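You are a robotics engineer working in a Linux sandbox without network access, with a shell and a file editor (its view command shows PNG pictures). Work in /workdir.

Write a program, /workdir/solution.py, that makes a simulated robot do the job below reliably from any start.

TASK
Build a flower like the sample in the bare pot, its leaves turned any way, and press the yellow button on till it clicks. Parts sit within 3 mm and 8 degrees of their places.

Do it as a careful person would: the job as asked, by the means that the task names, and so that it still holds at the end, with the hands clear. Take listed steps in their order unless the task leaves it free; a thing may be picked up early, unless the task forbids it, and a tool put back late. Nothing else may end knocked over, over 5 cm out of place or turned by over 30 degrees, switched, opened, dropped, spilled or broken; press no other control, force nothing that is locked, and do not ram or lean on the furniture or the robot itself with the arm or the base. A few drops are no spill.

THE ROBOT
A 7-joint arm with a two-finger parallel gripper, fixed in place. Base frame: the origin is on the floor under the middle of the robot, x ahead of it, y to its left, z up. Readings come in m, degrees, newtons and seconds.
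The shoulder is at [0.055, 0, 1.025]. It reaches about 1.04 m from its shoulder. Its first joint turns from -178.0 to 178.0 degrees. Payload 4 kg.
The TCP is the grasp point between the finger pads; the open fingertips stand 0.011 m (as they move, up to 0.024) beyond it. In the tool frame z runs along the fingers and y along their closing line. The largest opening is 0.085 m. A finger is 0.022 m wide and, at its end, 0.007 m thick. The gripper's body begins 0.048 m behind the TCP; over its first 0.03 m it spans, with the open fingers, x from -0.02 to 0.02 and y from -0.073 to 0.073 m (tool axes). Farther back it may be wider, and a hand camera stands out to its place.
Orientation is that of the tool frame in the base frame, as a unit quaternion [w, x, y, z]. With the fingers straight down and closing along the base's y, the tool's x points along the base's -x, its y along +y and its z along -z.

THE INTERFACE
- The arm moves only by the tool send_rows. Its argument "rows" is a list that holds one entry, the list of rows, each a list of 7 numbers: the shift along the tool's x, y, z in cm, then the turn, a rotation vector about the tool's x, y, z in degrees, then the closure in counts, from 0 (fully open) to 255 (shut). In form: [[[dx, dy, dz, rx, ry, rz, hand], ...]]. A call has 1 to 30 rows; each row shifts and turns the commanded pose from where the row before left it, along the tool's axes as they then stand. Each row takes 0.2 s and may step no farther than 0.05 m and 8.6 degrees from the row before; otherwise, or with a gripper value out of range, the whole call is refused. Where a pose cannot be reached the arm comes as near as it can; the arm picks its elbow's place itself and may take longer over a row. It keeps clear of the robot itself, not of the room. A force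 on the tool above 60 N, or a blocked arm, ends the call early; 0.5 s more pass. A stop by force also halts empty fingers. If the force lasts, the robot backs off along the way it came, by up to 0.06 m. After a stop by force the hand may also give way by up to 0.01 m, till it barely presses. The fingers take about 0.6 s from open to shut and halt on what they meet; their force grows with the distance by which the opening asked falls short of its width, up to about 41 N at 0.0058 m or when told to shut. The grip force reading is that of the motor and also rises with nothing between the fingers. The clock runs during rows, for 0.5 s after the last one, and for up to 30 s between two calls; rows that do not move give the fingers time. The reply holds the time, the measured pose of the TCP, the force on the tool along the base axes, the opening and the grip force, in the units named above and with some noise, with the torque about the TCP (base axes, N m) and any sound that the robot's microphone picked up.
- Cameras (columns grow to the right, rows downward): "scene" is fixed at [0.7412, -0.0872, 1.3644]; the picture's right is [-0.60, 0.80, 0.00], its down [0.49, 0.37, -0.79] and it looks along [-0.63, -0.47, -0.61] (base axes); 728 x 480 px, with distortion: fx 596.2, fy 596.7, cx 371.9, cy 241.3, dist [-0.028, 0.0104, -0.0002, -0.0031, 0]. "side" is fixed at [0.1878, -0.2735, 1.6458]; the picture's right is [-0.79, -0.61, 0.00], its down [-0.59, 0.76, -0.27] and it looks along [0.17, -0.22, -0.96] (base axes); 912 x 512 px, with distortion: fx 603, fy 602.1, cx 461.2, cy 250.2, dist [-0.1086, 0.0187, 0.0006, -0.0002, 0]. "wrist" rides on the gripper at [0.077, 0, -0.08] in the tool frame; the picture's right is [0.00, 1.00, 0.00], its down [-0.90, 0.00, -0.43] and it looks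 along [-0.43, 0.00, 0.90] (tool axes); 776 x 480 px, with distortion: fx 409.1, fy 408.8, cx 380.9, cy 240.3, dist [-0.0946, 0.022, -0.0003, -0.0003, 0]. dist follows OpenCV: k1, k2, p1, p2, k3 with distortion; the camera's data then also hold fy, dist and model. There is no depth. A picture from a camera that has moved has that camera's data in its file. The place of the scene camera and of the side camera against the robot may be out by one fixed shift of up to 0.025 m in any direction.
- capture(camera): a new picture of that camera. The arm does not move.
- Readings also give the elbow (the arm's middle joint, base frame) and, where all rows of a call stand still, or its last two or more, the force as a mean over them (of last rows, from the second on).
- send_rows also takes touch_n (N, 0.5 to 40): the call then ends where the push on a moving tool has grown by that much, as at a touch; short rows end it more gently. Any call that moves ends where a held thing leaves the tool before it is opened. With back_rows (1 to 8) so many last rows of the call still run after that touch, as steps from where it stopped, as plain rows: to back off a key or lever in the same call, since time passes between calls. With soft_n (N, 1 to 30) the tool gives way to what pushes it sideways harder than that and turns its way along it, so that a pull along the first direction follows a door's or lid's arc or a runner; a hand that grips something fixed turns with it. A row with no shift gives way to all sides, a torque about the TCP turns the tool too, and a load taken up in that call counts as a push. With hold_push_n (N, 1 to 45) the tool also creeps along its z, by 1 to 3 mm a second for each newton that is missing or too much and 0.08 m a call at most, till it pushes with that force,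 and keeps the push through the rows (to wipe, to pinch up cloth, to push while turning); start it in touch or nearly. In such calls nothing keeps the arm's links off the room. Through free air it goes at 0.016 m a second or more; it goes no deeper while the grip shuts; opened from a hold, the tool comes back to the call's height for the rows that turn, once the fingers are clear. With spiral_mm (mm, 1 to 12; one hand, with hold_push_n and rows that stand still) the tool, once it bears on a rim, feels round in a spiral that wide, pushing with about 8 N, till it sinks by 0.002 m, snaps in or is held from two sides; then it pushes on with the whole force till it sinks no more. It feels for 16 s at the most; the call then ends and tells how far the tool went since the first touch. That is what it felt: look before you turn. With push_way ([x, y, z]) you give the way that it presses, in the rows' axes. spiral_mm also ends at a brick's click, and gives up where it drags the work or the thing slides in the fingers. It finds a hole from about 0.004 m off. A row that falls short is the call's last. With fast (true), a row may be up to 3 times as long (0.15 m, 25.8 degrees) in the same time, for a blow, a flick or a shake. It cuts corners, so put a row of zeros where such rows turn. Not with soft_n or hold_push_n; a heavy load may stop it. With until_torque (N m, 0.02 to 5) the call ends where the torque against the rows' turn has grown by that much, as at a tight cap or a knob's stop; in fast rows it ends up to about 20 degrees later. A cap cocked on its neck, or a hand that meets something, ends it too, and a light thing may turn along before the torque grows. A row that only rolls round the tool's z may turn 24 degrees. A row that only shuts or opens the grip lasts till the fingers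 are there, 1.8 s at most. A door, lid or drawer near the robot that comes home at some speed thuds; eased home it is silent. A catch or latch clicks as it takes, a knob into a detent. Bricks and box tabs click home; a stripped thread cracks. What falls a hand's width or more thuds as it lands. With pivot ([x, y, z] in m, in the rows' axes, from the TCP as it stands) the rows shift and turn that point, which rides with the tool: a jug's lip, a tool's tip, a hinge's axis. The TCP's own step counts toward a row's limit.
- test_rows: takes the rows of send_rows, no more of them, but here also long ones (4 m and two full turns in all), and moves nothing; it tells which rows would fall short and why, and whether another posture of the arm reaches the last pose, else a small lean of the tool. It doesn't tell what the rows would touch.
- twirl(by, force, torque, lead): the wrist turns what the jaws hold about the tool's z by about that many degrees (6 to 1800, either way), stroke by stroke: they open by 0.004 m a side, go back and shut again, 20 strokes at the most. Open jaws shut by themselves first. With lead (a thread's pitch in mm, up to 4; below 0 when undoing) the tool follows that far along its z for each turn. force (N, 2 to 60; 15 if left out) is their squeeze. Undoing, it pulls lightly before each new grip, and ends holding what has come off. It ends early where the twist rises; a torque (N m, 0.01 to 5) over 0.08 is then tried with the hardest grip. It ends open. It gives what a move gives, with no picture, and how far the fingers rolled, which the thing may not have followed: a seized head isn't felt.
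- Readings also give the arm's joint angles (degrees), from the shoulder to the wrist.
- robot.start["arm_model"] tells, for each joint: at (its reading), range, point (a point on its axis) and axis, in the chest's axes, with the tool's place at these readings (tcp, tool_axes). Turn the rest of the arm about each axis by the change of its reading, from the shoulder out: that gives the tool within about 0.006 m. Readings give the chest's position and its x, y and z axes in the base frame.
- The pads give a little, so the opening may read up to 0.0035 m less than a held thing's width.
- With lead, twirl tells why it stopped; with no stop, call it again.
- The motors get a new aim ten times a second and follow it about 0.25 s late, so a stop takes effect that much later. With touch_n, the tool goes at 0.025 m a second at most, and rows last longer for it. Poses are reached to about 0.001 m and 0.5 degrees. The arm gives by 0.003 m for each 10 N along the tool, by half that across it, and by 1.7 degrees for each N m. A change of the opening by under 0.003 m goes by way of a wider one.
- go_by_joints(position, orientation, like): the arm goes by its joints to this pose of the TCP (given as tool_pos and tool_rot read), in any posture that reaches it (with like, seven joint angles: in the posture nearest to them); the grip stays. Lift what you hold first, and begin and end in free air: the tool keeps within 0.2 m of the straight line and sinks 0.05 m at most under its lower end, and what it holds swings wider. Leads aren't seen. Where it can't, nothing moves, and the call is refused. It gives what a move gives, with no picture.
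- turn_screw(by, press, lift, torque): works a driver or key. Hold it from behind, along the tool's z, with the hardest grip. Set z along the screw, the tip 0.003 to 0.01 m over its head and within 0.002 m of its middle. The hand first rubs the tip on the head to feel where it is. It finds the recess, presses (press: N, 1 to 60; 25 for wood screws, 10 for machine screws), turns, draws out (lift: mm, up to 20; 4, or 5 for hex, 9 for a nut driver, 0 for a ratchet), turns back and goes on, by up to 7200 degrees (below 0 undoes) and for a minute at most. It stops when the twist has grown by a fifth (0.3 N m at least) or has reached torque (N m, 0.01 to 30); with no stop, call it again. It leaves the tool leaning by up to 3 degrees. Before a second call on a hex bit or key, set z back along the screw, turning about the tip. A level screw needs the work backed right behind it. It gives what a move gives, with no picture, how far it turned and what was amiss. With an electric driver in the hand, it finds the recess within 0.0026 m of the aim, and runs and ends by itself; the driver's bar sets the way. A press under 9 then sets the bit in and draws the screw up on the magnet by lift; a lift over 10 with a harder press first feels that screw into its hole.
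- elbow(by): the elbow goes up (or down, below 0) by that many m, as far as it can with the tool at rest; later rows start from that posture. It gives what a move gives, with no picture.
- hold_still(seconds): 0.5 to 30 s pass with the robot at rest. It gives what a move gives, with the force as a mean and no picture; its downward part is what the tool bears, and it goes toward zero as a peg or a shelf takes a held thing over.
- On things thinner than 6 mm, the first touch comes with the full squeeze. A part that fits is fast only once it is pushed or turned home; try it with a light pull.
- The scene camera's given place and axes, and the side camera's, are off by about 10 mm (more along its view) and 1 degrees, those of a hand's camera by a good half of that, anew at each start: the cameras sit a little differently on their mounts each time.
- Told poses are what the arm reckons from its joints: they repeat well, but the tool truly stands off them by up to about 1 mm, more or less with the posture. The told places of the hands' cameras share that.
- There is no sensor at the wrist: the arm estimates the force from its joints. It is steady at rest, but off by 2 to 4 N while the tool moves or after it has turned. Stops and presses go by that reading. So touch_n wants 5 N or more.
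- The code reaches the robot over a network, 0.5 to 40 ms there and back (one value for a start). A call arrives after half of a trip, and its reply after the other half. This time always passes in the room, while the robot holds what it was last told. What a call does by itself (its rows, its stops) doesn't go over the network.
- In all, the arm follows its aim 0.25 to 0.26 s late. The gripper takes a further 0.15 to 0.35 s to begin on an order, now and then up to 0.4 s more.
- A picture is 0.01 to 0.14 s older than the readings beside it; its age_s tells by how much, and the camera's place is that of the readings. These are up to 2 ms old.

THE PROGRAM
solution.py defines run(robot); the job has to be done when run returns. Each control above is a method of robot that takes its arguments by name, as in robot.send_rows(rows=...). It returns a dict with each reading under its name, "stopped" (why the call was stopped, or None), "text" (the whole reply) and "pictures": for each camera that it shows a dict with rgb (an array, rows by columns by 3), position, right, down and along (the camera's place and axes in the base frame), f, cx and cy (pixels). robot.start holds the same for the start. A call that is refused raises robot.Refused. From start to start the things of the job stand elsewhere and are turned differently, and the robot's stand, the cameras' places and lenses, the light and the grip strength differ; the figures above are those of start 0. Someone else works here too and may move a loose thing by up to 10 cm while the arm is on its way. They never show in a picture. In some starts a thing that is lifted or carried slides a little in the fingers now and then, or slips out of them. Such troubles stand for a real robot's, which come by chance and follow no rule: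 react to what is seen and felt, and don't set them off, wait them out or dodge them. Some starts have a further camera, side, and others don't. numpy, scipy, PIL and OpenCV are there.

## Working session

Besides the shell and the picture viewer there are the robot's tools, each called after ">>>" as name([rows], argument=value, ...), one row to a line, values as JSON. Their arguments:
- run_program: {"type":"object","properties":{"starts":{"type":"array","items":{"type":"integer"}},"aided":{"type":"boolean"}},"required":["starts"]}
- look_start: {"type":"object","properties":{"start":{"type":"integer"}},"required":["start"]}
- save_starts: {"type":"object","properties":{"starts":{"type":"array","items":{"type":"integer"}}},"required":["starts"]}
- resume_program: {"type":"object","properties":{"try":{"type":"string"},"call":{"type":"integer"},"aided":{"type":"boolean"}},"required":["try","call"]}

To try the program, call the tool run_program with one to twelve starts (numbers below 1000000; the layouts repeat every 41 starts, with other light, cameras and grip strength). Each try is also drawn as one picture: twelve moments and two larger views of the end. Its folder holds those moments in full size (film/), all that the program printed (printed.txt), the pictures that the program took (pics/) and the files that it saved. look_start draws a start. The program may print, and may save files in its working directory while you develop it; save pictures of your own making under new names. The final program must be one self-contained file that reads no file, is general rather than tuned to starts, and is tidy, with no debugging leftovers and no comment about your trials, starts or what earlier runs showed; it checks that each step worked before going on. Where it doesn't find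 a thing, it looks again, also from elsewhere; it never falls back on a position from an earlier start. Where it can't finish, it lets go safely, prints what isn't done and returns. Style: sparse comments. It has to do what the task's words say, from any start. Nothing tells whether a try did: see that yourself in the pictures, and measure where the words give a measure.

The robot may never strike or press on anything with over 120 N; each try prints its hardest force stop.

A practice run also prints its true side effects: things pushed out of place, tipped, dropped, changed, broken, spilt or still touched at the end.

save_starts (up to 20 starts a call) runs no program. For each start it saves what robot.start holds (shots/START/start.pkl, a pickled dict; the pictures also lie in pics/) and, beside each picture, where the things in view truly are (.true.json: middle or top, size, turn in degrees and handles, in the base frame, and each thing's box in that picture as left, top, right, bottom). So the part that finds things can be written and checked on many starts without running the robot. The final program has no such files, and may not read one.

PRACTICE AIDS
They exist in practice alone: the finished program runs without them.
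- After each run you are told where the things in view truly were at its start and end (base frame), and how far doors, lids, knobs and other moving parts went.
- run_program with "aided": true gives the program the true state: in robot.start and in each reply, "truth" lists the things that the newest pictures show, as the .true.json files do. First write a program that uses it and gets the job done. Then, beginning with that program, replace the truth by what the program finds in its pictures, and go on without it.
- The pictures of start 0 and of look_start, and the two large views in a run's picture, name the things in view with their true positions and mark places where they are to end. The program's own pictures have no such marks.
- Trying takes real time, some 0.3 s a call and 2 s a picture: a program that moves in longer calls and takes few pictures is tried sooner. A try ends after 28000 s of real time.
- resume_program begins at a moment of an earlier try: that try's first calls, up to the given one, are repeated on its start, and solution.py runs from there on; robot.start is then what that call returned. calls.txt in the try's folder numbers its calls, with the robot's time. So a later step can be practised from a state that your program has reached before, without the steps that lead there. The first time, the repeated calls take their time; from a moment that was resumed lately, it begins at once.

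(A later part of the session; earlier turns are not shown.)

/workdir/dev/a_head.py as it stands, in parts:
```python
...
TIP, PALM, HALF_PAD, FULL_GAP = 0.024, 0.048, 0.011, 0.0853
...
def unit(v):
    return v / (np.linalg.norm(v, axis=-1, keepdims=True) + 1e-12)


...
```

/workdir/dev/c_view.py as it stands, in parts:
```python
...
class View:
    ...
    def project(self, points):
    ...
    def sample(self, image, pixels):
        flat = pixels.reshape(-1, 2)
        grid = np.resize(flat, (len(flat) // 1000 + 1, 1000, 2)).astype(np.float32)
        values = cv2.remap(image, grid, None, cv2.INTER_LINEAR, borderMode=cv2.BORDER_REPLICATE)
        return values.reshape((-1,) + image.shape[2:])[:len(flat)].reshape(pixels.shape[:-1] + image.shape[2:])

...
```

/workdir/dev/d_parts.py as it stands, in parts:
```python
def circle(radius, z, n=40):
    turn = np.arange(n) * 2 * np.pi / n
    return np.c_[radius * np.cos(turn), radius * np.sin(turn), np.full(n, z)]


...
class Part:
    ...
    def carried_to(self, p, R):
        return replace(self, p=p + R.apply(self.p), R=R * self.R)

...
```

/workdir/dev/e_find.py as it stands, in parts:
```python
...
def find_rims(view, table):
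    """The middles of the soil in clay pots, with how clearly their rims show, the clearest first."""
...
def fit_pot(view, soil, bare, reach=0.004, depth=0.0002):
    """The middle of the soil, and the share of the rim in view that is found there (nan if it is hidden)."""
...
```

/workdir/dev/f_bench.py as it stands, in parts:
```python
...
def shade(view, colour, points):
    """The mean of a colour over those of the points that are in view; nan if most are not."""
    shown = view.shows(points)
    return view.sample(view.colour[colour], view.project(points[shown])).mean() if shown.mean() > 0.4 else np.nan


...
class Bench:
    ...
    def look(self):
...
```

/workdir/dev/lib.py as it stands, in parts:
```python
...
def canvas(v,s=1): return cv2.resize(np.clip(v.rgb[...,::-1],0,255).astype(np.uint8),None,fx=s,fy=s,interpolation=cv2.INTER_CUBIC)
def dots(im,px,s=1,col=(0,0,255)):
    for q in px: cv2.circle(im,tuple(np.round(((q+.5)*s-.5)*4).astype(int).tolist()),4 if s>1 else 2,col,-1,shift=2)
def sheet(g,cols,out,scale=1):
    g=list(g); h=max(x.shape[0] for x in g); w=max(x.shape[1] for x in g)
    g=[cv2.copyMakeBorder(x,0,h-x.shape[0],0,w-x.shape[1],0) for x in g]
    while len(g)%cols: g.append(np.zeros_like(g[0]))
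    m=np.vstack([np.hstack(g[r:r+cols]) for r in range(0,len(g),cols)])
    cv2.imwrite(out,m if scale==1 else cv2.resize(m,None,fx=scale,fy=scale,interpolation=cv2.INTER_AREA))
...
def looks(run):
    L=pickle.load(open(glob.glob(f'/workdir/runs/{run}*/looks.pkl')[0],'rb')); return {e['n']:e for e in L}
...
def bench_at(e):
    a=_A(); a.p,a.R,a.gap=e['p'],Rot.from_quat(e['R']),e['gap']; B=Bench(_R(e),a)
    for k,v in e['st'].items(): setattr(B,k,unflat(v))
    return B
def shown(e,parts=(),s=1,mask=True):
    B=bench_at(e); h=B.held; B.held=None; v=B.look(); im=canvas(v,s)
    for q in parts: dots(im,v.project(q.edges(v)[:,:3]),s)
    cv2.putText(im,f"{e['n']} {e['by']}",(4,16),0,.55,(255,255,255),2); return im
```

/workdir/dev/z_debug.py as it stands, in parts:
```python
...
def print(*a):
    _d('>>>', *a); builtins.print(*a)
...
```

>>> run_program(starts=[0,1,2,4,7,10,11,12,13,14,15,16], aided=true)

```text
start 0: the program ran to its end; ended at 98 s after 67 calls; force stops 0; side effects: none; picture: runs/016_start0/film.png
truly, at the start (base frame, m): flower pot middle [0.461, -0.492, 0.788], turned 29.0 degrees; flower stem middle [0.432, -0.283, 0.833], turned -55.0 degrees; stem bead middle [0.239, -0.488, 0.773], turned 60.0 degrees; leaf pair middle [0.286, -0.395, 0.766], turned -92.0 degrees; stem bead middle [0.248, -0.578, 0.773], turned 74.0 degrees; leaf pair middle [0.336, -0.53, 0.766], turned -17.0 degrees; petal ring middle [0.258, -0.707, 0.766], turned -131.0 degrees; flower button middle [0.34, -0.456, 0.769], turned -81.0 degrees
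truly, at the end (base frame, m): flower pot middle [0.461, -0.492, 0.788], turned 29.0 degrees; flower stem middle [0.432, -0.283, 0.833], turned -55.0 degrees; stem bead middle [0.239, -0.488, 0.773], turned 60.0 degrees; leaf pair middle [0.286, -0.395, 0.766], turned -92.0 degrees; stem bead middle [0.248, -0.578, 0.773], turned 74.0 degrees; leaf pair middle [0.336, -0.53, 0.766], turned -17.0 degrees; petal ring middle [0.258, -0.707, 0.766], turned -131.0 degrees; flower button middle [0.34, -0.456, 0.769], turned -81.0 degrees; flat paintbrush middle [0.579, -0.397, 0.772], turned 0.0 degrees; sample flower middle [0.432, -0.653, 0.843], turned -74.0 degrees; drying block middle [0.432, -0.283, 0.774], turned -55.0 degrees; clay flower middle [0.699, -0.419, 0.789], turned -180.0 degrees; clay heart middle [0.644, -0.316, 0.774], turned 180.0 degrees; silver bottle flip lid middle [0.771, -0.43, 0.872], turned to -0.0 degrees (shut 0.0, open 150.0); paint cap middle [0.771, -0.43, 0.861], turned 180.0 degrees; silver paint bottle middle [0.771, -0.43, 0.819], turned 180.0 degrees
truly, parts that move: silver bottle flip lid turns from 0 (shut) to 150 (open) degrees: -0 at the start, -0 to -0 on the way, -0 at the end; right table drawer slides from 0 (shut) to 330 (open) mm: 0 at the start, 0 to 0 on the way, 0 at the end
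Stopped: the bare pot was not found. Not put on: stem, bead, leaves, bead, leaves, petals, button.

start 1: the program ran to its end; ended at 278 s after 240 calls; force stops 0; side effects: none; picture: runs/016_start1/film.png
truly, at the start (base frame, m): flower pot middle [0.546, 0.445, 0.788], turned -3.0 degrees; flower stem middle [0.357, 0.515, 0.833], turned 12.0 degrees; stem bead middle [0.413, 0.322, 0.773], turned 13.0 degrees; leaf pair middle [0.41, 0.4, 0.766], turned -74.0 degrees; stem bead middle [0.519, 0.524, 0.773], turned 36.0 degrees; leaf pair middle [0.323, 0.35, 0.766], turned -125.0 degrees; petal ring middle [0.792, 0.31, 0.766], turned 86.0 degrees; flower button middle [0.557, 0.309, 0.769], turned 129.0 degrees; drying block middle [0.357, 0.515, 0.774], turned 12.0 degrees; water pot middle [0.216, 0.693, 0.8], turned -90.0 degrees; tea biscuit middle [0.062, 0.724, 0.792], turned -93.0 degrees; tea biscuit middle [0.078, 0.731, 0.79], turned -93.0 degrees; grape middle [0.117, 0.754, 0.799], turned -90.0 degrees; grape middle [0.109, 0.741, 0.785], turned -90.0 degrees; grape middle [0.108, 0.775, 0.822], turned -90.0 degrees; grape middle [0.134, 0.767, 0.807], turned -90.0 degrees
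truly, at the end (base frame, m): flower pot middle [0.546, 0.445, 0.788], turned -3.0 degrees; flower stem middle [0.546, 0.445, 0.851], turned -5.0 degrees; stem bead middle [0.546, 0.446, 0.829], turned -34.0 degrees; leaf pair middle [0.546, 0.446, 0.848], turned -140.0 degrees; stem bead middle [0.546, 0.446, 0.868], turned 134.0 degrees; leaf pair middle [0.546, 0.446, 0.887], turned -137.0 degrees; petal ring middle [0.546, 0.446, 0.9], turned 109.0 degrees; flower button middle [0.546, 0.446, 0.917], turned 118.0 degrees; sample flower middle [0.669, 0.412, 0.843], turned -18.0 degrees; drying block middle [0.357, 0.514, 0.774], turned 12.0 degrees; flat paintbrush middle [0.447, 0.628, 0.772], turned 90.0 degrees; clay heart middle [0.366, 0.694, 0.774], turned -90.0 degrees; clay flower middle [0.469, 0.749, 0.789], turned -90.0 degrees; silver bottle flip lid middle [0.48, 0.821, 0.872], turned to -0.0 degrees (shut 0.0, open 150.0); paint cap middle [0.48, 0.821, 0.861], turned -90.0 degrees; red paint dish middle [0.88, 0.5, 0.773], turned -90.0 degrees
truly, parts that move: silver bottle flip lid turns from 0 (shut) to 150 (open) degrees: -0 at the start, -0 to -0 on the way, -0 at the end; raw sienna bottle flip lid turns from 0 (shut) to 150 (open) degrees: 0 at the start, 0 to 0 on the way, 0 at the end
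Trying again: the bead would not go on.
The flower is built and the button clicked.

start 2: the program ran to its end; ended at 565 s after 454 calls; force stops 0; side effects: none; picture: runs/016_start2/film.png
truly, at the start (base frame, m): flower pot middle [0.641, 0.154, 0.788], turned 29.0 degrees; flower stem middle [0.507, 0.267, 0.833], turned -16.0 degrees; stem bead middle [0.416, 0.089, 0.773], turned -87.0 degrees; leaf pair middle [0.433, 0.188, 0.766], turned -29.0 degrees; stem bead middle [0.809, -0.037, 0.773], turned -1.0 degrees; leaf pair middle [0.356, 0.141, 0.766], turned -74.0 degrees; petal ring middle [0.673, -0.129, 0.766], turned -130.0 degrees; flower button middle [0.614, -0.026, 0.769], turned -124.0 degrees; sample flower middle [0.722, 0.043, 0.843], turned -45.0 degrees; drying block middle [0.507, 0.267, 0.774], turned -16.0 degrees
truly, at the end (base frame, m): flower pot middle [0.641, 0.154, 0.788], turned 29.0 degrees; flower stem middle [0.641, 0.155, 0.851], turned -34.0 degrees; stem bead middle [0.641, 0.155, 0.868], turned -129.0 degrees; leaf pair middle [0.64, 0.156, 0.887], turned 16.0 degrees; stem bead middle [0.641, 0.155, 0.829], turned 18.0 degrees; leaf pair middle [0.641, 0.155, 0.848], turned -165.0 degrees; petal ring middle [0.641, 0.155, 0.9], turned -102.0 degrees; flower button middle [0.609, -0.019, 0.769], turned -126.0 degrees; sample flower middle [0.722, 0.043, 0.843], turned -45.0 degrees; red paint dish middle [0.87, -0.092, 0.773], turned -135.0 degrees; drying block middle [0.507, 0.268, 0.774], turned -16.0 degrees; flat paintbrush middle [0.654, 0.306, 0.772], turned 45.0 degrees; fine paintbrush middle [0.858, -0.249, 0.764], turned -44.0 degrees; blue paint dish middle [0.93, -0.152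, 0.773], turned -135.0 degrees; blank canvas middle [0.948, 0.085, 0.768], turned -47.0 degrees; wide paintbrush middle [0.886, -0.221, 0.764], turned -44.0 degrees
truly, parts that move: silver bottle flip lid turns from 0 (shut) to 150 (open) degrees: -0 at the start, -0 to -0 on the way, -0 at the end
Trying again: the bead sits badly in the fingers.
Trying again: the button sits badly in the fingers.
Trying again: the button sits badly in the fingers.
Trying again: the button sits badly in the fingers.
Trying again: the button sits badly in the fingers.
Trying again: the button sits badly in the fingers.
Trying again: the button sits badly in the fingers.
Trying again: the button sits badly in the fingers.
Trying again: the button sits badly in the fingers.
Stopped: the button could not be put on. Not put on: button.

start 4: the program ran to its end; ended at 203 s after 158 calls; force stops 0; side effects: none; picture: runs/016_start4/film.png
truly, at the start (base frame, m): flower pot middle [0.251, -0.589, 0.788], turned -134.0 degrees; flower stem middle [0.421, -0.502, 0.833], turned -143.0 degrees; stem bead middle [0.317, -0.64, 0.773], turned -165.0 degrees; leaf pair middle [0.306, -0.385, 0.766], turned 37.0 degrees; stem bead middle [0.105, -0.567, 0.773], turned -39.0 degrees; leaf pair middle [0.21, -0.491, 0.766], turned 70.0 degrees; petal ring middle [0.041, -0.733, 0.766], turned -41.0 degrees; flower button middle [0.342, -0.478, 0.769], turned 34.0 degrees
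truly, at the end (base frame, m): flower pot middle [0.251, -0.589, 0.788], turned -134.0 degrees; flower stem middle [0.251, -0.589, 0.851], turned -163.0 degrees; stem bead middle [0.251, -0.59, 0.868], turned 161.0 degrees; leaf pair middle [0.252, -0.589, 0.887], turned 107.0 degrees; stem bead middle [0.251, -0.59, 0.829], turned -43.0 degrees; leaf pair middle [0.251, -0.59, 0.848], turned 109.0 degrees; petal ring middle [0.252, -0.589, 0.9], turned -22.0 degrees; flower button middle [0.252, -0.589, 0.917], turned -29.0 degrees; sample flower middle [0.182, -0.71, 0.843], turned -128.0 degrees; drying block middle [0.421, -0.502, 0.774], turned -143.0 degrees; flat paintbrush middle [0.447, -0.654, 0.772], turned -45.0 degrees; clay heart middle [0.55, -0.643, 0.774], turned 135.0 degrees; clay flower middle [0.517, -0.755, 0.789], turned 135.0 degrees; silver bottle flip lid middle [0.559, -0.814, 0.872], turned to -0.0 degrees (shut 0.0, open 150.0); paint cap middle [0.559, -0.814, 0.861], turned 135.0 degrees; red paint dish middle [0.049, -0.87, 0.773], turned 135.0 degrees
truly, parts that move: right table drawer slides from 0 (shut) to 330 (open) mm: 0 at the start, 0 to 0 on the way, 0 at the end; silver bottle flip lid turns from 0 (shut) to 150 (open) degrees: -0 at the start, -0 to -0 on the way, -0 at the end
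The flower is built and the button clicked.

start 7: the program ran to its end; ended at 232 s after 172 calls; force stops 0; side effects: none; picture: runs/016_start7/film.png
truly, at the start (base frame, m): flower pot middle [0.762, 0.052, 0.788], turned -26.0 degrees; flower stem middle [0.539, 0.134, 0.833], turned -64.0 degrees; stem bead middle [0.706, -0.07, 0.773], turned 69.0 degrees; leaf pair middle [0.61, -0.028, 0.766], turned -111.0 degrees; stem bead middle [0.647, -0.152, 0.773], turned -110.0 degrees; leaf pair middle [0.475, 0.043, 0.766], turned -101.0 degrees; petal ring middle [0.71, -0.229, 0.766], turned 63.0 degrees; flower button middle [0.643, -0.086, 0.769], turned -157.0 degrees; drying block middle [0.539, 0.134, 0.774], turned -64.0 degrees
truly, at the end (base frame, m): flower pot middle [0.762, 0.052, 0.788], turned -26.0 degrees; flower stem middle [0.762, 0.053, 0.851], turned -75.0 degrees; stem bead middle [0.763, 0.053, 0.868], turned 59.0 degrees; leaf pair middle [0.762, 0.053, 0.887], turned -175.0 degrees; stem bead middle [0.762, 0.053, 0.829], turned -58.0 degrees; leaf pair middle [0.763, 0.053, 0.848], turned -176.0 degrees; petal ring middle [0.763, 0.053, 0.9], turned 79.0 degrees; flower button middle [0.763, 0.053, 0.917], turned -153.0 degrees; sample flower middle [0.856, -0.042, 0.843], turned -56.0 degrees; flat paintbrush middle [0.76, 0.2, 0.772], turned 45.0 degrees; silver bottle flip lid middle [0.92, 0.312, 0.872], turned to -0.0 degrees (shut 0.0, open 150.0); clay flower middle [0.861, 0.269, 0.789], turned -135.0 degrees; paint cap middle [0.92, 0.312, 0.861], turned -135.0 degrees; drying block middle [0.539, 0.134, 0.774], turned -64.0 degrees; clay heart middle [0.749, 0.303, 0.774], turned -135.0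 degrees; silver paint bottle middle [0.92, 0.312, 0.819], turned -135.0 degrees
truly, parts that move: silver bottle flip lid turns from 0 (shut) to 150 (open) degrees: -0 at the start, -0 to -0 on the way, -0 at the end
The flower is built and the button clicked.

start 10: the program ran to its end; ended at 231 s after 188 calls; force stops 0; side effects: none; picture: runs/016_start10/film.png
truly, at the start (base frame, m): flower pot middle [0.316, -0.276, 0.788], turned 179.0 degrees; flower stem middle [0.418, -0.327, 0.833], turned -82.0 degrees; stem bead middle [0.492, -0.346, 0.773], turned 5.0 degrees; leaf pair middle [0.327, -0.495, 0.766], turned -102.0 degrees; stem bead middle [0.317, -0.616, 0.773], turned 110.0 degrees; leaf pair middle [0.402, -0.219, 0.766], turned 86.0 degrees; petal ring middle [0.342, -0.738, 0.766], turned 163.0 degrees; flower button middle [0.417, -0.48, 0.769], turned -84.0 degrees
truly, at the end (base frame, m): flower pot middle [0.316, -0.276, 0.788], turned 179.0 degrees; flower stem middle [0.316, -0.275, 0.851], turned -99.0 degrees; stem bead middle [0.316, -0.275, 0.868], turned 17.0 degrees; leaf pair middle [0.316, -0.276, 0.848], turned -17.0 degrees; stem bead middle [0.316, -0.275, 0.829], turned 168.0 degrees; leaf pair middle [0.316, -0.276, 0.887], turned 133.0 degrees; petal ring middle [0.317, -0.275, 0.9], turned -154.0 degrees; flower button middle [0.316, -0.275, 0.917], turned -77.0 degrees; drying block middle [0.418, -0.327, 0.774], turned -82.0 degrees; flat paintbrush middle [0.628, -0.397, 0.772], turned 0.0 degrees
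truly, parts that move: silver bottle flip lid turns from 0 (shut) to 150 (open) degrees: -0 at the start, -0 to -0 on the way, -0 at the end
The flower is built and the button clicked.

start 11: the program ran to its end; ended at 206 s after 161 calls; force stops 0; side effects: none; picture: runs/016_start11/film.png
truly, at the start (base frame, m): flower pot middle [0.634, -0.129, 0.788], turned -149.0 degrees; flower stem middle [0.522, 0.177, 0.833], turned -15.0 degrees; stem bead middle [0.385, 0.24, 0.773], turned 15.0 degrees; leaf pair middle [0.382, 0.33, 0.766], turned -30.0 degrees; stem bead middle [0.375, 0.136, 0.773], turned 72.0 degrees; leaf pair middle [0.453, 0.053, 0.766], turned 111.0 degrees; petal ring middle [0.559, -0.014, 0.766], turned 21.0 degrees; flower button middle [0.684, -0.045, 0.769], turned -171.0 degrees
truly, at the end (base frame, m): flower pot middle [0.634, -0.129, 0.788], turned -149.0 degrees; flower stem middle [0.634, -0.128, 0.851], turned -49.0 degrees; stem bead middle [0.635, -0.127, 0.868], turned -63.0 degrees; leaf pair middle [0.635, -0.128, 0.887], turned -12.0 degrees; stem bead middle [0.635, -0.128, 0.829], turned -20.0 degrees; leaf pair middle [0.635, -0.128, 0.848], turned 168.0 degrees; petal ring middle [0.634, -0.128, 0.9], turned 52.0 degrees; flower button middle [0.635, -0.128, 0.917], turned -109.0 degrees; sample flower middle [0.71, 0.086, 0.843], turned -70.0 degrees; red paint dish middle [0.87, -0.092, 0.773], turned -135.0 degrees; fine paintbrush middle [0.858, -0.249, 0.764], turned -44.0 degrees; wide paintbrush middle [0.886, -0.221, 0.764], turned -44.0 degrees; blue paint dish middle [0.93, -0.152, 0.773], turned -135.0 degrees; drying block middle [0.522, 0.177, 0.774], turned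 -15.0 degrees
truly, parts that move: right table drawer slides from 0 (shut) to 330 (open) mm: 0 at the start, 0 to 0 on the way, 0 at the end; silver bottle flip lid turns from 0 (shut) to 150 (open) degrees: -0 at the start, -0 to -0 on the way, -0 at the end
The flower is built and the button clicked.

start 12: the program ran to its end; ended at 159 s after 129 calls; force stops 0; side effects: none; picture: runs/016_start12/film.png
truly, at the start (base frame, m): flower pot middle [0.638, 0.014, 0.788], turned 69.0 degrees; flower stem middle [0.548, 0.198, 0.833], turned -61.0 degrees; stem bead middle [0.483, -0.007, 0.773], turned 115.0 degrees; leaf pair middle [0.544, 0.071, 0.766], turned -121.0 degrees; stem bead middle [0.523, -0.042, 0.773], turned -154.0 degrees; leaf pair middle [0.448, 0.102, 0.766], turned -146.0 degrees; petal ring middle [0.749, -0.171, 0.766], turned 95.0 degrees; flower button middle [0.631, -0.119, 0.769], turned -17.0 degrees; drying block middle [0.548, 0.198, 0.774], turned -61.0 degrees; flat paintbrush middle [0.725, 0.235, 0.772], turned 45.0 degrees; water pot middle [0.607, 0.443, 0.8], turned -135.0 degrees
truly, at the end (base frame, m): flower pot middle [0.638, 0.014, 0.788], turned 69.0 degrees; flower stem middle [0.638, 0.015, 0.851], turned -80.0 degrees; stem bead middle [0.638, 0.016, 0.868], turned 77.0 degrees; leaf pair middle [0.544, 0.071, 0.766], turned -121.0 degrees; stem bead middle [0.638, 0.014, 0.829], turned -107.0 degrees; leaf pair middle [0.638, 0.015, 0.848], turned -178.0 degrees; petal ring middle [0.749, -0.171, 0.766], turned 95.0 degrees; flower button middle [0.631, -0.119, 0.769], turned -17.0 degrees; sample flower middle [0.801, -0.009, 0.843], turned -41.0 degrees; drying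 block middle [0.548, 0.198, 0.774], turned -61.0 degrees; flat paintbrush middle [0.725, 0.235, 0.772], turned 45.0 degrees; clay heart middle [0.714, 0.338, 0.774], turned -135.0 degrees
truly, parts that move: silver bottle flip lid turns from 0 (shut) to 150 (open) degrees: -0 at the start, -0 to -0 on the way, -0 at the end
Trying again: the leaves lies where the hand cannot take it.
Trying again: the leaves lies where the hand cannot take it.
Trying again: the leaves lies where the hand cannot take it.
Trying again: the leaves lies where the hand cannot take it.
Trying again: the leaves lies where the hand cannot take it.
Trying again: the leaves lies where the hand cannot take it.
Trying again: the leaves lies where the hand cannot take it.
Trying again: the leaves lies where the hand cannot take it.
Stopped: the leaves could not be put on. Not put on: leaves, petals, button.

start 13: the program ran to its end; ended at 231 s after 175 calls; force stops 0; side effects: none; picture: runs/016_start13/film.png
truly, at the start (base frame, m): flower pot middle [0.39, -0.094, 0.788], turned -71.0 degrees; flower stem middle [0.427, -0.225, 0.833], turned -87.0 degrees; stem bead middle [0.391, -0.414, 0.773], turned -9.0 degrees; leaf pair middle [0.351, -0.334, 0.766], turned 65.0 degrees; stem bead middle [0.338, -0.659, 0.773], turned -49.0 degrees; leaf pair middle [0.32, -0.225, 0.766], turned -110.0 degrees; petal ring middle [0.323, -0.497, 0.766], turned 83.0 degrees; flower button middle [0.235, -0.511, 0.769], turned 152.0 degrees; drying block middle [0.427, -0.225, 0.774], turned -87.0 degrees
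truly, at the end (base frame, m): flower pot middle [0.39, -0.094, 0.788], turned -71.0 degrees; flower stem middle [0.391, -0.094, 0.851], turned -70.0 degrees; stem bead middle [0.391, -0.094, 0.868], turned 4.0 degrees; leaf pair middle [0.391, -0.094, 0.848], turned 164.0 degrees; stem bead middle [0.391, -0.093, 0.829], turned 33.0 degrees; leaf pair middle [0.392, -0.094, 0.887], turned -15.0 degrees; petal ring middle [0.393, -0.094, 0.9], turned 108.0 degrees; flower button middle [0.392, -0.094, 0.917], turned 177.0 degrees; drying block middle [0.427, -0.225, 0.774], turned -87.0 degrees; water pot middle [0.643, -0.066, 0.8], turned 180.0 degrees; flat paintbrush middle [0.578, -0.297, 0.772], turned 0.0 degrees; clay heart middle [0.644, -0.216, 0.774], turned 180.0 degrees; tea biscuit middle [0.681, 0.072, 0.79], turned 177.0 degrees; tea biscuit middle [0.674, 0.088, 0.792], turned 177.0 degrees; tea biscuit middle [0.693, 0.095, 0.789], turned 177.0 degrees; tea biscuit middle [0.705, 0.109, 0.788], turned 177.0 degrees
truly, parts that move: silver bottle flip lid turns from 0 (shut) to 150 (open) degrees: -0 at the start, -0 to -0 on the way, -0 at the end; raw sienna bottle flip lid turns from 0 (shut) to 150 (open) degrees: 0 at the start, 0 to 0 on the way, 0 at the end; golden yellow bottle flip lid turns from 0 (shut) to 150 (open) degrees: 0 at the start, 0 to 0 on the way, 0 at the end
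The flower is built and the button clicked.

start 14: the program ran to its end; ended at 204 s after 158 calls; force stops 0; side effects: none; picture: runs/016_start14/film.png
truly, at the start (base frame, m): flower pot middle [0.533, 0.089, 0.788], turned 158.0 degrees; flower stem middle [0.499, 0.293, 0.833], turned -39.0 degrees; stem bead middle [0.524, -0.057, 0.773], turned 112.0 degrees; leaf pair middle [0.453, 0.195, 0.766], turned 46.0 degrees; stem bead middle [0.667, 0.123, 0.773], turned 134.0 degrees; leaf pair middle [0.363, 0.293, 0.766], turned 79.0 degrees; petal ring middle [0.661, -0.05, 0.766], turned -22.0 degrees; flower button middle [0.747, -0.129, 0.769], turned -147.0 degrees; drying block middle [0.499, 0.293, 0.774], turned -39.0 degrees; sample flower middle [0.731, 0.062, 0.843], turned -35.0 degrees; flat paintbrush middle [0.654, 0.306, 0.772], turned 45.0 degrees; clay heart middle [0.643, 0.409, 0.774], turned -135.0 degrees; clay flower middle [0.755, 0.375, 0.789], turned -135.0 degrees; water pot middle [0.537, 0.514, 0.8], turned -135.0 degrees; silver bottle flip lid middle [0.814, 0.418, 0.872], turned to -0.0 degrees (shut 0.0, open 150.0); paint cap middle [0.814, 0.418, 0.861], turned -135.0 degrees
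truly, at the end (base frame, m): flower pot middle [0.533, 0.089, 0.788], turned 158.0 degrees; flower stem middle [0.533, 0.09, 0.851], turned -62.0 degrees; stem bead middle [0.533, 0.089, 0.829], turned 83.0 degrees; leaf pair middle [0.534, 0.09, 0.887], turned 11.0 degrees; stem bead middle [0.533, 0.09, 0.868], turned -116.0 degrees; leaf pair middle [0.533, 0.09, 0.848], turned 11.0 degrees; petal ring middle [0.533, 0.089, 0.9], turned -8.0 degrees; flower button middle [0.533, 0.09, 0.917], turned -127.0 degrees; sample flower middle [0.731, 0.062, 0.843], turned -35.0 degrees; drying block middle [0.499, 0.293, 0.774], turned -39.0 degrees; flat paintbrush middle [0.654, 0.306, 0.772], turned 45.0 degrees; clay heart middle [0.643, 0.409, 0.774], turned -135.0 degrees; clay flower middle [0.755, 0.375, 0.789], turned -135.0 degrees
truly, parts that move: silver bottle flip lid turns from 0 (shut) to 150 (open) degrees: -0 at the start, -0 to -0 on the way, -0 at the end; raw sienna bottle flip lid turns from 0 (shut) to 150 (open) degrees: 0 at the start, 0 to 0 on the way, 0 at the end
The flower is built and the button clicked.

start 15: the program ran to its end; ended at 203 s after 159 calls; force stops 0; side effects: none; picture: runs/016_start15/film.png
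truly, at the start (base frame, m): flower pot middle [0.519, -0.481, 0.788], turned 101.0 degrees; flower stem middle [0.495, -0.292, 0.833], turned -83.0 degrees; stem bead middle [0.318, -0.549, 0.773], turned -72.0 degrees; leaf pair middle [0.397, -0.448, 0.766], turned -87.0 degrees; stem bead middle [0.29, -0.646, 0.773], turned -149.0 degrees; leaf pair middle [0.336, -0.307, 0.766], turned -47.0 degrees; petal ring middle [0.39, -0.677, 0.766], turned -74.0 degrees; flower button middle [0.398, -0.574, 0.769], turned 105.0 degrees; drying block middle [0.495, -0.292, 0.774], turned -83.0 degrees; water pot middle [0.693, -0.166, 0.8], turned 180.0 degrees; clay heart middle [0.694, -0.316, 0.774], turned 180.0 degrees; flat paintbrush middle [0.628, -0.397, 0.772], turned 0.0 degrees; grape middle [0.767, -0.084, 0.807], turned 180.0 degrees; grape middle [0.754, -0.067, 0.799], turned 180.0 degrees; grape middle [0.775, -0.058, 0.822], turned 180.0 degrees; grape middle [0.741, -0.059, 0.785], turned 180.0 degrees
truly, at the end (base frame, m): flower pot middle [0.519, -0.481, 0.788], turned 101.0 degrees; flower stem middle [0.519, -0.482, 0.851], turned -95.0 degrees; stem bead middle [0.519, -0.481, 0.829], turned -49.0 degrees; leaf pair middle [0.518, -0.482, 0.848], turned -46.0 degrees; stem bead middle [0.52, -0.482, 0.868], turned -124.0 degrees; leaf pair middle [0.519, -0.482, 0.887], turned -47.0 degrees; petal ring middle [0.52, -0.482, 0.9], turned -66.0 degrees; flower button middle [0.52, -0.482, 0.917], turned 128.0 degrees; sample flower middle [0.513, -0.615, 0.843], turned -104.0 degrees; flat paintbrush middle [0.628, -0.397, 0.772], turned 0.0 degrees; drying block middle [0.495, -0.292, 0.774], turned -83.0 degrees; silver bottle flip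 lid middle [0.82, -0.43, 0.872], turned to -0.0 degrees (shut 0.0, open 150.0); clay flower middle [0.749, -0.419, 0.789], turned 180.0 degrees; clay heart middle [0.694, -0.316, 0.774], turned 180.0 degrees; paint cap middle [0.821, -0.431, 0.861], turned 180.0 degrees; silver paint bottle middle [0.821, -0.431, 0.819], turned 180.0 degrees
truly, parts that move: silver bottle flip lid turns from 0 (shut) to 150 (open) degrees: -0 at the start, -0 to -0 on the way, -0 at the end
The flower is built and the button clicked.

start 16: the program ran to its end; ended at 202 s after 158 calls; force stops 0; side effects: none; picture: runs/016_start16/film.png
truly, at the start (base frame, m): flower pot middle [0.395, 0.443, 0.788], turned 34.0 degrees; flower stem middle [0.224, 0.457, 0.833], turned 3.0 degrees; stem bead middle [0.538, 0.432, 0.773], turned -34.0 degrees; leaf pair middle [0.159, 0.318, 0.766], turned -13.0 degrees; stem bead middle [0.3, 0.427, 0.773], turned 169.0 degrees; leaf pair middle [0.291, 0.327, 0.766], turned 101.0 degrees; petal ring middle [0.662, 0.391, 0.766], turned -179.0 degrees; flower button middle [0.514, 0.297, 0.769], turned -178.0 degrees
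truly, at the end (base frame, m): flower pot middle [0.395, 0.443, 0.788], turned 34.0 degrees; flower stem middle [0.393, 0.444, 0.851], turned -14.0 degrees; stem bead middle [0.393, 0.444, 0.868], turned -33.0 degrees; leaf pair middle [0.393, 0.445, 0.887], turned 52.0 degrees; stem bead middle [0.394, 0.443, 0.829], turned -127.0 degrees; leaf pair middle [0.393, 0.444, 0.848], turned 53.0 degrees; petal ring middle [0.392, 0.445, 0.9], turned -160.0 degrees; flower button middle [0.392, 0.445, 0.917], turned 169.0 degrees; sample flower middle [0.543, 0.516, 0.843], turned -5.0 degrees; drying block middle [0.224, 0.457, 0.774], turned 3.0 degrees; flat paintbrush middle [0.347, 0.629, 0.772], turned 90.0 degrees; clay heart middle [0.266, 0.694, 0.774], turned -90.0 degrees; clay flower middle [0.369, 0.749, 0.789], turned -90.0 degrees; silver bottle flip lid middle [0.38, 0.821, 0.872], turned to -0.0 degrees (shut 0.0, open 150.0); paint cap middle [0.38, 0.821, 0.861], turned -90.0 degrees; silver paint bottle middle [0.38, 0.821, 0.819], turned -90.0 degrees
truly, parts that move: right table drawer slides from 0 (shut) to 330 (open) mm: 0 at the start, 0 to 0 on the way, 0 at the end; silver bottle flip lid turns from 0 (shut) to 150 (open) degrees: -0 at the start, -0 to -0 on the way, -0 at the end
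The flower is built and the button clicked.
```

```bash
cd /workdir; cat runs/016_start0/dbg.txt | head; echo; grep -E 'mouth|lower|hover' runs/016_start16/dbg.txt | cut -c1-130; echo; sed -n '/== bead/,/would not/p' runs/016_start1/dbg.txt | head -42 | cut -c1-140
```

```text
>>> Stopped: the bare pot was not found. Not put on: stem, bead, leaves, bead, leaves, petals, button.
cpu 8 calls 67

  [22] lower off [0.0, 0.2, -0.8] F [1.8, 0.4, -1.4]
  [29] mouth ([0.0, 0.0, 0.0], 'err [-0.7, 0.0, -0.2] tilt 0')
  [32] hover off [0.2, 0.7, -0.5]
  [33] lower off [0.3, -0.2, 2.1] F [-0.2, -0.8, 5.4]
  [42] lower off [-0.3, -0.7, -0.5] F [-0.8, 1.0, 1.1]
  [49] mouth ([0.2, -0.3, 100.0], 'err [-0.9, -0.2, -0.2] tilt 0')
  [52] hover off [0.3, 0.1, 0.1]
  [53] lower off [1.2, 0.5, 0.1] F [-0.8, -1.5, 0.0]
  [62] lower off [-0.3, -0.5, -0.4] F [0.1, -0.7, -0.1]
  [69] mouth ([0.1, -0.6, 100.0], 'err [-0.8, 0.2, -0.3] tilt 0')
  [72] hover off [-0.1, 0.2, -0.5]
  [73] lower off [-0.2, 0.1, -0.2] F [-1.9, -1.2, -0.1]
  [82] lower off [0.3, 0.0, -0.3] F [-0.4, 1.0, 0.7]
  [89] mouth ([-0.7, 2.0, 99.9], 'err [-0.8, 0.2, -0.3] tilt 0')
  [92] hover off [-0.1, -0.3, -0.2]
  [93] lower off [-0.4, 0.4, 1.6] F [-1.5, 1.2, 5.5]
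  [102] lower off [0.3, -0.2, -0.0] F [-1.7, 0.1, 1.6]
  [109] mouth ([-2.4, 1.2, 100.0], 'err [-1.2, -0.7, -0.3] tilt 0')
  [112] hover off [-0.0, -0.4, -0.9]
  [113] lower off [0.6, 0.9, 1.5] F [0.7, 1.1, 3.3]
  [122] lower off [0.0, 0.3, 0.4] F [-0.2, -0.6, 1.6]
  [129] mouth ([-1.6, 1.9, 99.9], 'err [-1.9, 0.3, -0.3] tilt 0')
  [132] hover off [0.8, 0.1, 0.5]
  [133] lower off [-0.3, 0.5, 1.4] F [0.8, 0.6, 1.3]
  [142] lower off [-0.2, 0.4, -0.9] F [0.5, 0.5, -0.4]
  [149] mouth ([-1.2, 1.8, 100.0], 'err [-1.9, 0.3, -0.3] tilt 0')
  [152] hover off [-0.1, 0.6, -0.1]
  [153] lower off [-0.1, 0.4, 2.2] F [1.2, 0.4, 3.8]
>>> The flower is built and the button clicked.

[41] == bead grasp [82. 20.  0.] r 0.48
  [42] lower off [0.0, -0.4, -0.4] F [-2.6, -1.8, 0.2]
  [43] shut 0.0213 33.3
  [47] held 0.87 foot [-9.6, 0.9, 32.3] pitch 20.0  err [1.2, -0.0, 0.2] tilt 0
  [49] held 0.86 foot [-9.8, 1.3, 32.2] pitch 20.0  err [0.8, -0.6, 0.7] tilt 0
  [49] mouth ([0.0, -1.3, 100.0], 'err [0.1, 0.0, 0.3] tilt 0')
  [52] held 0.82 foot [-9.6, 1.2, 32.2] pitch 20.0  err [1.1, -0.3, 0.4] tilt 0
  [52] hover off [-0.2, -0.2, -0.0]
  [53] lower off [1.3, -0.6, 0.7] F [-0.8, 1.1, 2.4]
  [57] score_next bead 0.69
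  [59] confirm leaves 1.08 at [410.2, 401.0, 766.8] moved 0.9  err [0.2, 1.0, 0.8] tilt 0
  [61] confirm leaves 0.99 at [411.3, 401.3, 766.7] moved 1.2  err [1.3, 1.3, 0.7] tilt 0
[61] == leaves grasp [106.  20.   0.] r 0.54
  [62] lower off [-0.4, 0.3, -0.2] F [0.3, -0.1, 2.5]
  [63] shut 0.0208 34.3
  [67] held 0.99 foot [-7.2, 1.0, 26.7] pitch 20.3  err [1.2, -0.8, 0.0] tilt 0
  [69] held 0.98 foot [-7.1, 1.1, 26.7] pitch 20.3  err [0.8, -0.8, 0.4] tilt 1
  [69] mouth ([0.1, -0.9, 100.0], 'err [0.3, 0.1, 0.4] tilt 0')
  [72] held 1.01 foot [-7.3, 1.0, 26.8] pitch 20.1  err [1.2, -0.5, 0.4] tilt 1
  [72] hover off [0.1, 0.4, -0.3]
  [73] lower off [0.7, -0.1, 1.7] F [-0.2, 0.9, 2.8]
  [77] score_next leaves 0.95
  [79] confirm bead 1.11 at [519.4, 525.6, 773.3] moved 0.1  err [0.4, 1.6, 0.3] tilt 0
  [81] confirm bead 1.08 at [518.6, 524.4, 773.3] moved 1.4  err [-0.4, 0.4, 0.3] tilt 0
[81] == bead grasp [-21.  38.   0.] r 0.70
  [82] lower off [0.5, -0.4, -0.6] F [-1.9, 0.0, -1.9]
  [83] shut 0.0221 33.5
  [87] held 0.75 foot [-14.0, 0.5, 28.2] pitch 46.2 SLID err [0.4, -1.8, 3.0] tilt 1
  [89] held 0.87 foot [-14.0, 1.1, 28.3] pitch 46.1  err [0.7, -2.1, 2.5] tilt 8
  [89] mouth ([1.6, -0.7, 100.0], 'err [-0.4, 0.6, 0.4] tilt 0')
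  [92] held 0.86 foot [-14.0, 1.1, 28.3] pitch 46.2  err [0.6, -2.5, 2.4] tilt 8
  [92] hover off [-0.6, -0.4, 0.1]
   [93] send_rows stopped in row 5: the force on the tool changed by None [0.5406, 0.4371, 0.9406] [0.3, 0.9, 0.0] 0.0208
   [94] send_rows stopped in row 3: the force on the tool changed by None [0.5419, 0.4362, 0.9406] [0.2, 1.1, 2.2] 0.0208
  [94] lower off [1.7, -0.2, 57.5] F [0.2, 1.1, 2.2]
  [98] held 0.92 foot [-16.1, 0.9, 27.4] pitch 46.1 SLID err [-2.6, -0.0, 1.4] tilt 10
  [100] held 0.90 foot [-16.2, 0.6, 27.5] pitch 46.1  err [-2.7, 0.1, 1.0] tilt 10
  [100] mouth ([1.2, 1.2, 100.0], 'err [0.3, 0.7, 0.4] tilt 0')
  [103] held 0.95 foot [-16.0, 0.9, 27.4] pitch 46.1  err [-2.4, -0.0, 1.0] tilt 10
  [103] hover off [0.2, 0.3, -0.6]
   [104] send_rows stopped in row 4: the force on the tool changed by None [0.5394, 0.4501, 0.9485] [-0.6, -0.1, 1.3] 0.0208
   [105] send_rows stopped in row 3: the force on the tool changed by None [0.5392, 0.4499, 0.9484] [1.1, 0.6, 3.8] 0.0208
```

```bash
cd /workdir && cat > /tmp/a.py <<'EOF'
exec(open('/workdir/dev/lib.py').read())
L=looks('016_start0'); ks=sorted(L)[:8]; V=[];S=[]
for n in ks:
    B=bench_at(L[n]); v=B.look(); o=[]
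    for soil,score in find_rims(v,.76):
        if score>.3:
            s,sh=fit_pot(v,soil,True,depth=.01)
            hole, earth = (np.median(v.sample(v.rgb, v.project(s + circle(r, 0)))[:, 0]) for r in (0.002, 0.015))
            plants = max(shade(v, colour, s + circle(r, 0)) for colour in ("green", "pink") for r in (0.008, 0.025))
            o.append((np.round(s,3).tolist(),round(score,2),round(sh,2),round(float(hole)),round(float(earth)),round(float(plants),2)))
    print(n,o)
G=[shown(L[n]) for n in ks[:2]]
L=looks('016_start2'); ks=[n for n in L if L[n]['st']['held'] and L[n]['st']['held'][0]=='button'][:1]
kb=[n for n in L if L[n]['st']['held'] and L[n]['st']['held'][0]=='bead']
print(ks,kb)
for n in ks:
    B=bench_at(L[n]); G.append(shown(L[n],[B.grasped.carried_to(B.arm.p,B.arm.R)]))
L=looks('016_start12'); n=max(L); B=bench_at(L[n]); G.append(shown(L[n],B.loose)); print([(q.kind,np.round(q.p,3),q.yaw) for q in B.loose],B.sample)
sheet(G,2,'/workdir/view/a.png')
EOF
python /tmp/a.py; grep -B6 'sits badly' runs/016_start2/dbg.txt | head -24 | cut -c1-140
```

```text
3 [([0.466, -0.498, 0.821], 0.96, 0.57, 8, 118, 0.0), ([0.437, -0.661, 0.821], 0.48, 0.63, 84, 94, 1.0)]
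5 [([0.466, -0.498, 0.821], 0.95, 0.54, 7, 115, 0.0), ([0.437, -0.661, 0.821], 0.52, 0.69, 82, 90, 0.86)]
7 [([0.467, -0.499, 0.828], 0.66, 0.92, 10, 131, 0.0), ([0.436, -0.661, 0.814], 0.42, 0.53, 123, 242, 0.6)]
9 [([0.471, -0.5, 0.825], 0.94, 0.92, 7, 127, 0.0), ([0.441, -0.66, 0.822], 0.4, 0.78, 143, 108, 0.58)]
11 [([0.462, -0.484, 0.822], 0.9, 0.57, 5, 111, 0.0), ([0.434, -0.643, 0.828], 0.54, 0.93, 80, 86, 1.0)]
13 [([0.468, -0.48, 0.821], 0.96, 0.85, 7, 105, 0.0), ([0.44, -0.64, 0.821], 0.54, 0.93, 59, 75, 0.95)]
15 [([0.47, -0.499, 0.816], 0.85, 0.44, 6, 119, 0.0), ([0.439, -0.655, 0.831], 0.47, 0.82, 87, 91, 1.0)]
17 [([0.449, -0.5, 0.821], 0.77, 0.96, 13, 112, 0.0), ([0.422, -0.659, 0.819], 0.41, 0.92, 23, 53, 0.98), ([0.848, -0.032, 0.816], 0.36, nan, 77, 77, nan)]
[306] [89, 112, 114, 117, 123, 125, 128, 131, 137, 139, 142, 148, 150, 153, 159, 161, 164, 221, 223, 226]
[('button', array([ 0.63 , -0.116,  0.769]), np.float64(-0.018225400265454023)), ('petals', array([ 0.748, -0.17 ,  0.766]), np.float64(34.857633661501566)), ('leaves', array([0.545, 0.07 , 0.766]), np.float64(57.22789518058256))] [ 0.80070853 -0.00855032  0.81594056]
  [81] confirm bead 0.90 at [415.7, 90.4, 773.3] moved 5.8  err [-0.3, 1.4, 0.3] tilt 0
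  [83] confirm bead 0.82 at [416.4, 91.6, 773.2] moved 1.4  err [0.4, 2.6, 0.2] tilt 0
[83] == bead grasp [-37.  10.   0.] r 0.37
  [84] lower off [0.4, 0.4, -0.1] F [0.4, -0.5, -0.9]
  [85] shut 0.022 38.7
  [89] held 0.82 foot [-5.6, 0.0, 33.0] pitch 9.8 SLID err [-1.1, 0.4, -0.1] tilt 0
>>> Trying again: the bead sits badly in the fingers.
--
  [300] confirm button 1.04 at [613.6, -23.9, 769.2] moved 1.8  err [-0.4, 2.1, 0.2] tilt 0
[300] == button grasp [-33.  20.   0.] r 0.56
  [301] lower off [0.3, -0.1, 0.0] F [-0.6, 0.0, 1.2]
  [302] shut 0.0261 39.1
  [306] held 1.00 foot [-6.6, -2.4, 27.2] pitch 19.7  err [-1.1, 2.7, 0.1] tilt 1
  [308] held 1.00 foot [-6.6, -2.4, 27.2] pitch 19.7  err [-1.0, 2.8, -0.3] tilt 1
>>> Trying again: the button sits badly in the fingers.
--
  [318] confirm button 1.01 at [612.5, -25.8, 769.2] moved 0.3  err [-0.5, 0.2, 0.2] tilt 0
  [320] confirm button 1.02 at [613.5, -23.8, 769.2] moved 2.3  err [0.5, 2.2, 0.2] tilt 0
[320] == button grasp [-33.  20.   0.] r 0.56
  [321] lower off [-0.1, -1.0, -1.2] F [-1.5, -0.1, 0.0]
  [322] shut 0.0261 39.1
  [326] held 1.02 foot [-6.8, -0.0, 26.4] pitch 19.8  err [-1.0, 0.5, -0.9] tilt 2
>>> Trying again: the button sits badly in the fingers.
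--
```

View /workdir/view/a.png

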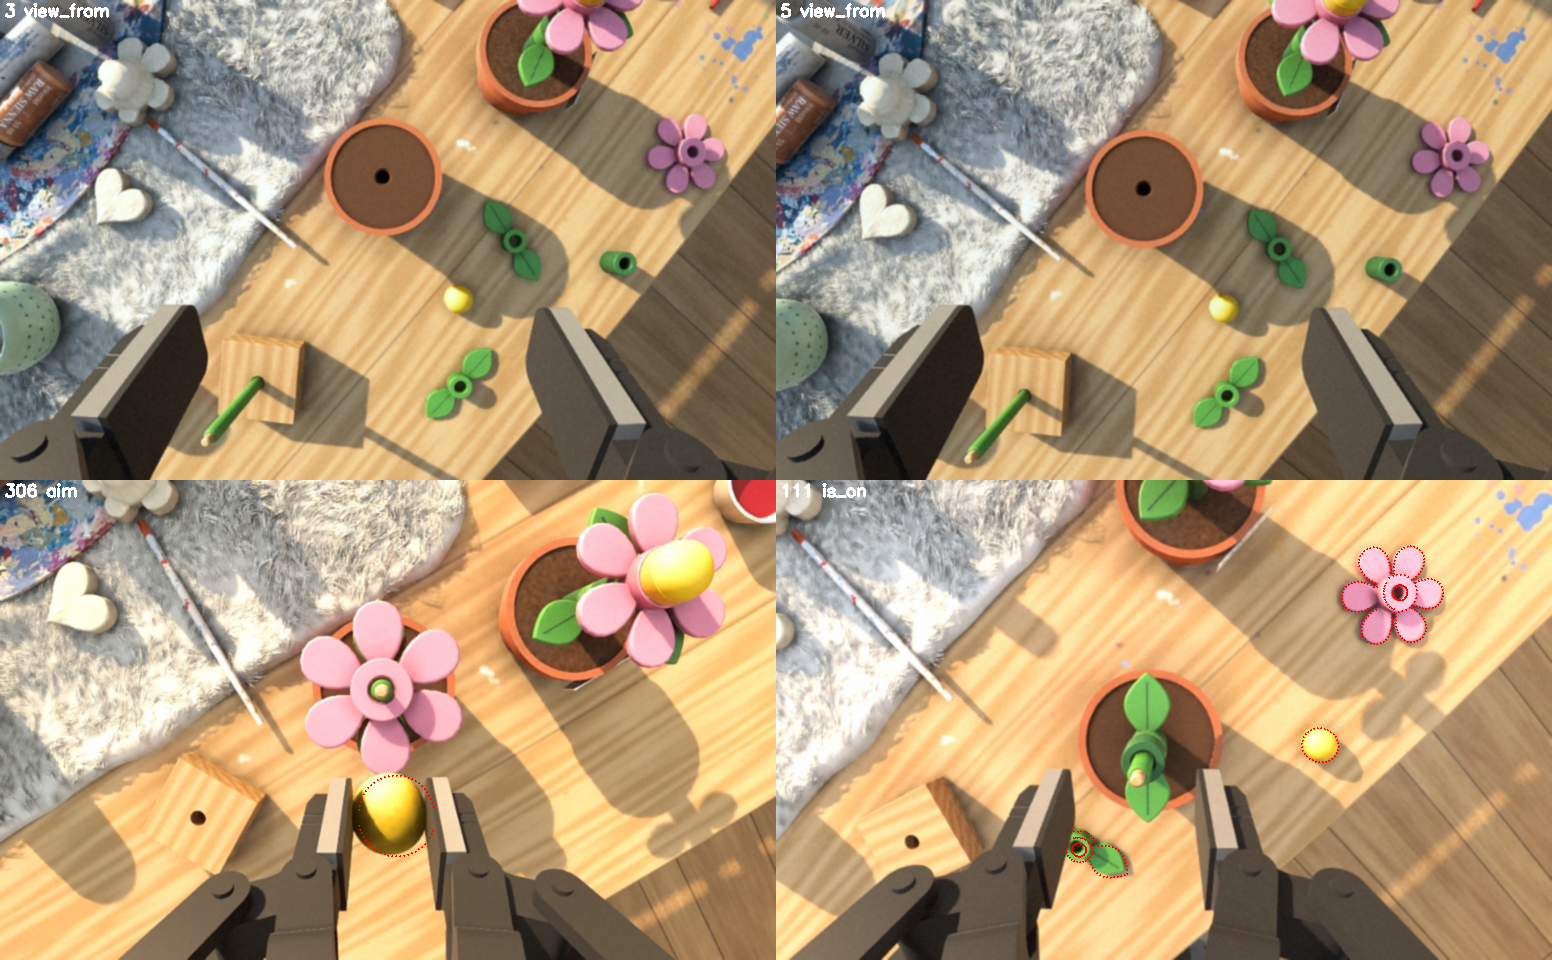

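```bash
cd /workdir && grep -h '\] cal' -B1 runs/016_start{1,2,10}/dbg.txt | cut -c1-120; cat > /tmp/a.py <<'EOF'
exec(open('/workdir/dev/lib.py').read())
def pad_edges(gap):
    g, tip = gap / 2, TIP - 0.013 * (gap / FULL_GAP) ** 2
    corners = np.array([(-0.011, g, tip - 0.03), (-0.011, g, tip), (0.011, g, tip), (0.011, g, tip - 0.03), (0.011,g,tip),(0.011,g+.007,tip),(0.011,g+.007,tip-.03)])
    rows=[]
    for a,b in zip(corners,corners[1:]):
        for s in (1,-1):
            m=np.array([1,s,1]); rows+=[np.r_[(a+t*(b-a))*m,unit(b-a)*m] for t in np.linspace(.1,.9,8)]
    return np.array(rows)
G=[]
for run in ('016_start2','016_start4','016_start16'):
    L=looks(run); ks=sorted(L); mount=L[ks[-1]]['st']['mount']
    e=L[ks[2]]; B=bench_at(e); B.mount=mount; v=B.look(); im=canvas(v,2)
    E=pad_edges(e['gap']); dots(im,v.project(B.arm.p+B.arm.R.apply(E[:,:3])),2); G.append(im[560:900,100:1450])
sheet(G,1,'/workdir/view/a.png')
EOF
python /tmp/a.py
```

```text
  misfit 0.5 6
[15] cal [4.6, -2.9, -0.8] [ 0.13 -0.23 -0.08] [546.1, 445.2, 816.3] err [0.1, 0.2, 0.3] tilt 0
--
  misfit 1.26 5
[57] cal [-6.8, -1.6, -12.8] [ 0.08  0.8  -0.46] [640.9, 155.6, 816.2] err [-0.1, 1.6, 0.2] tilt 0
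--
  misfit 0.56 6
[29] cal [1.1, -0.8, 11.2] [-0.12  0.27 -0.02] [315.9, -275.7, 816.3] err [-0.1, 0.3, 0.3] tilt 0
```

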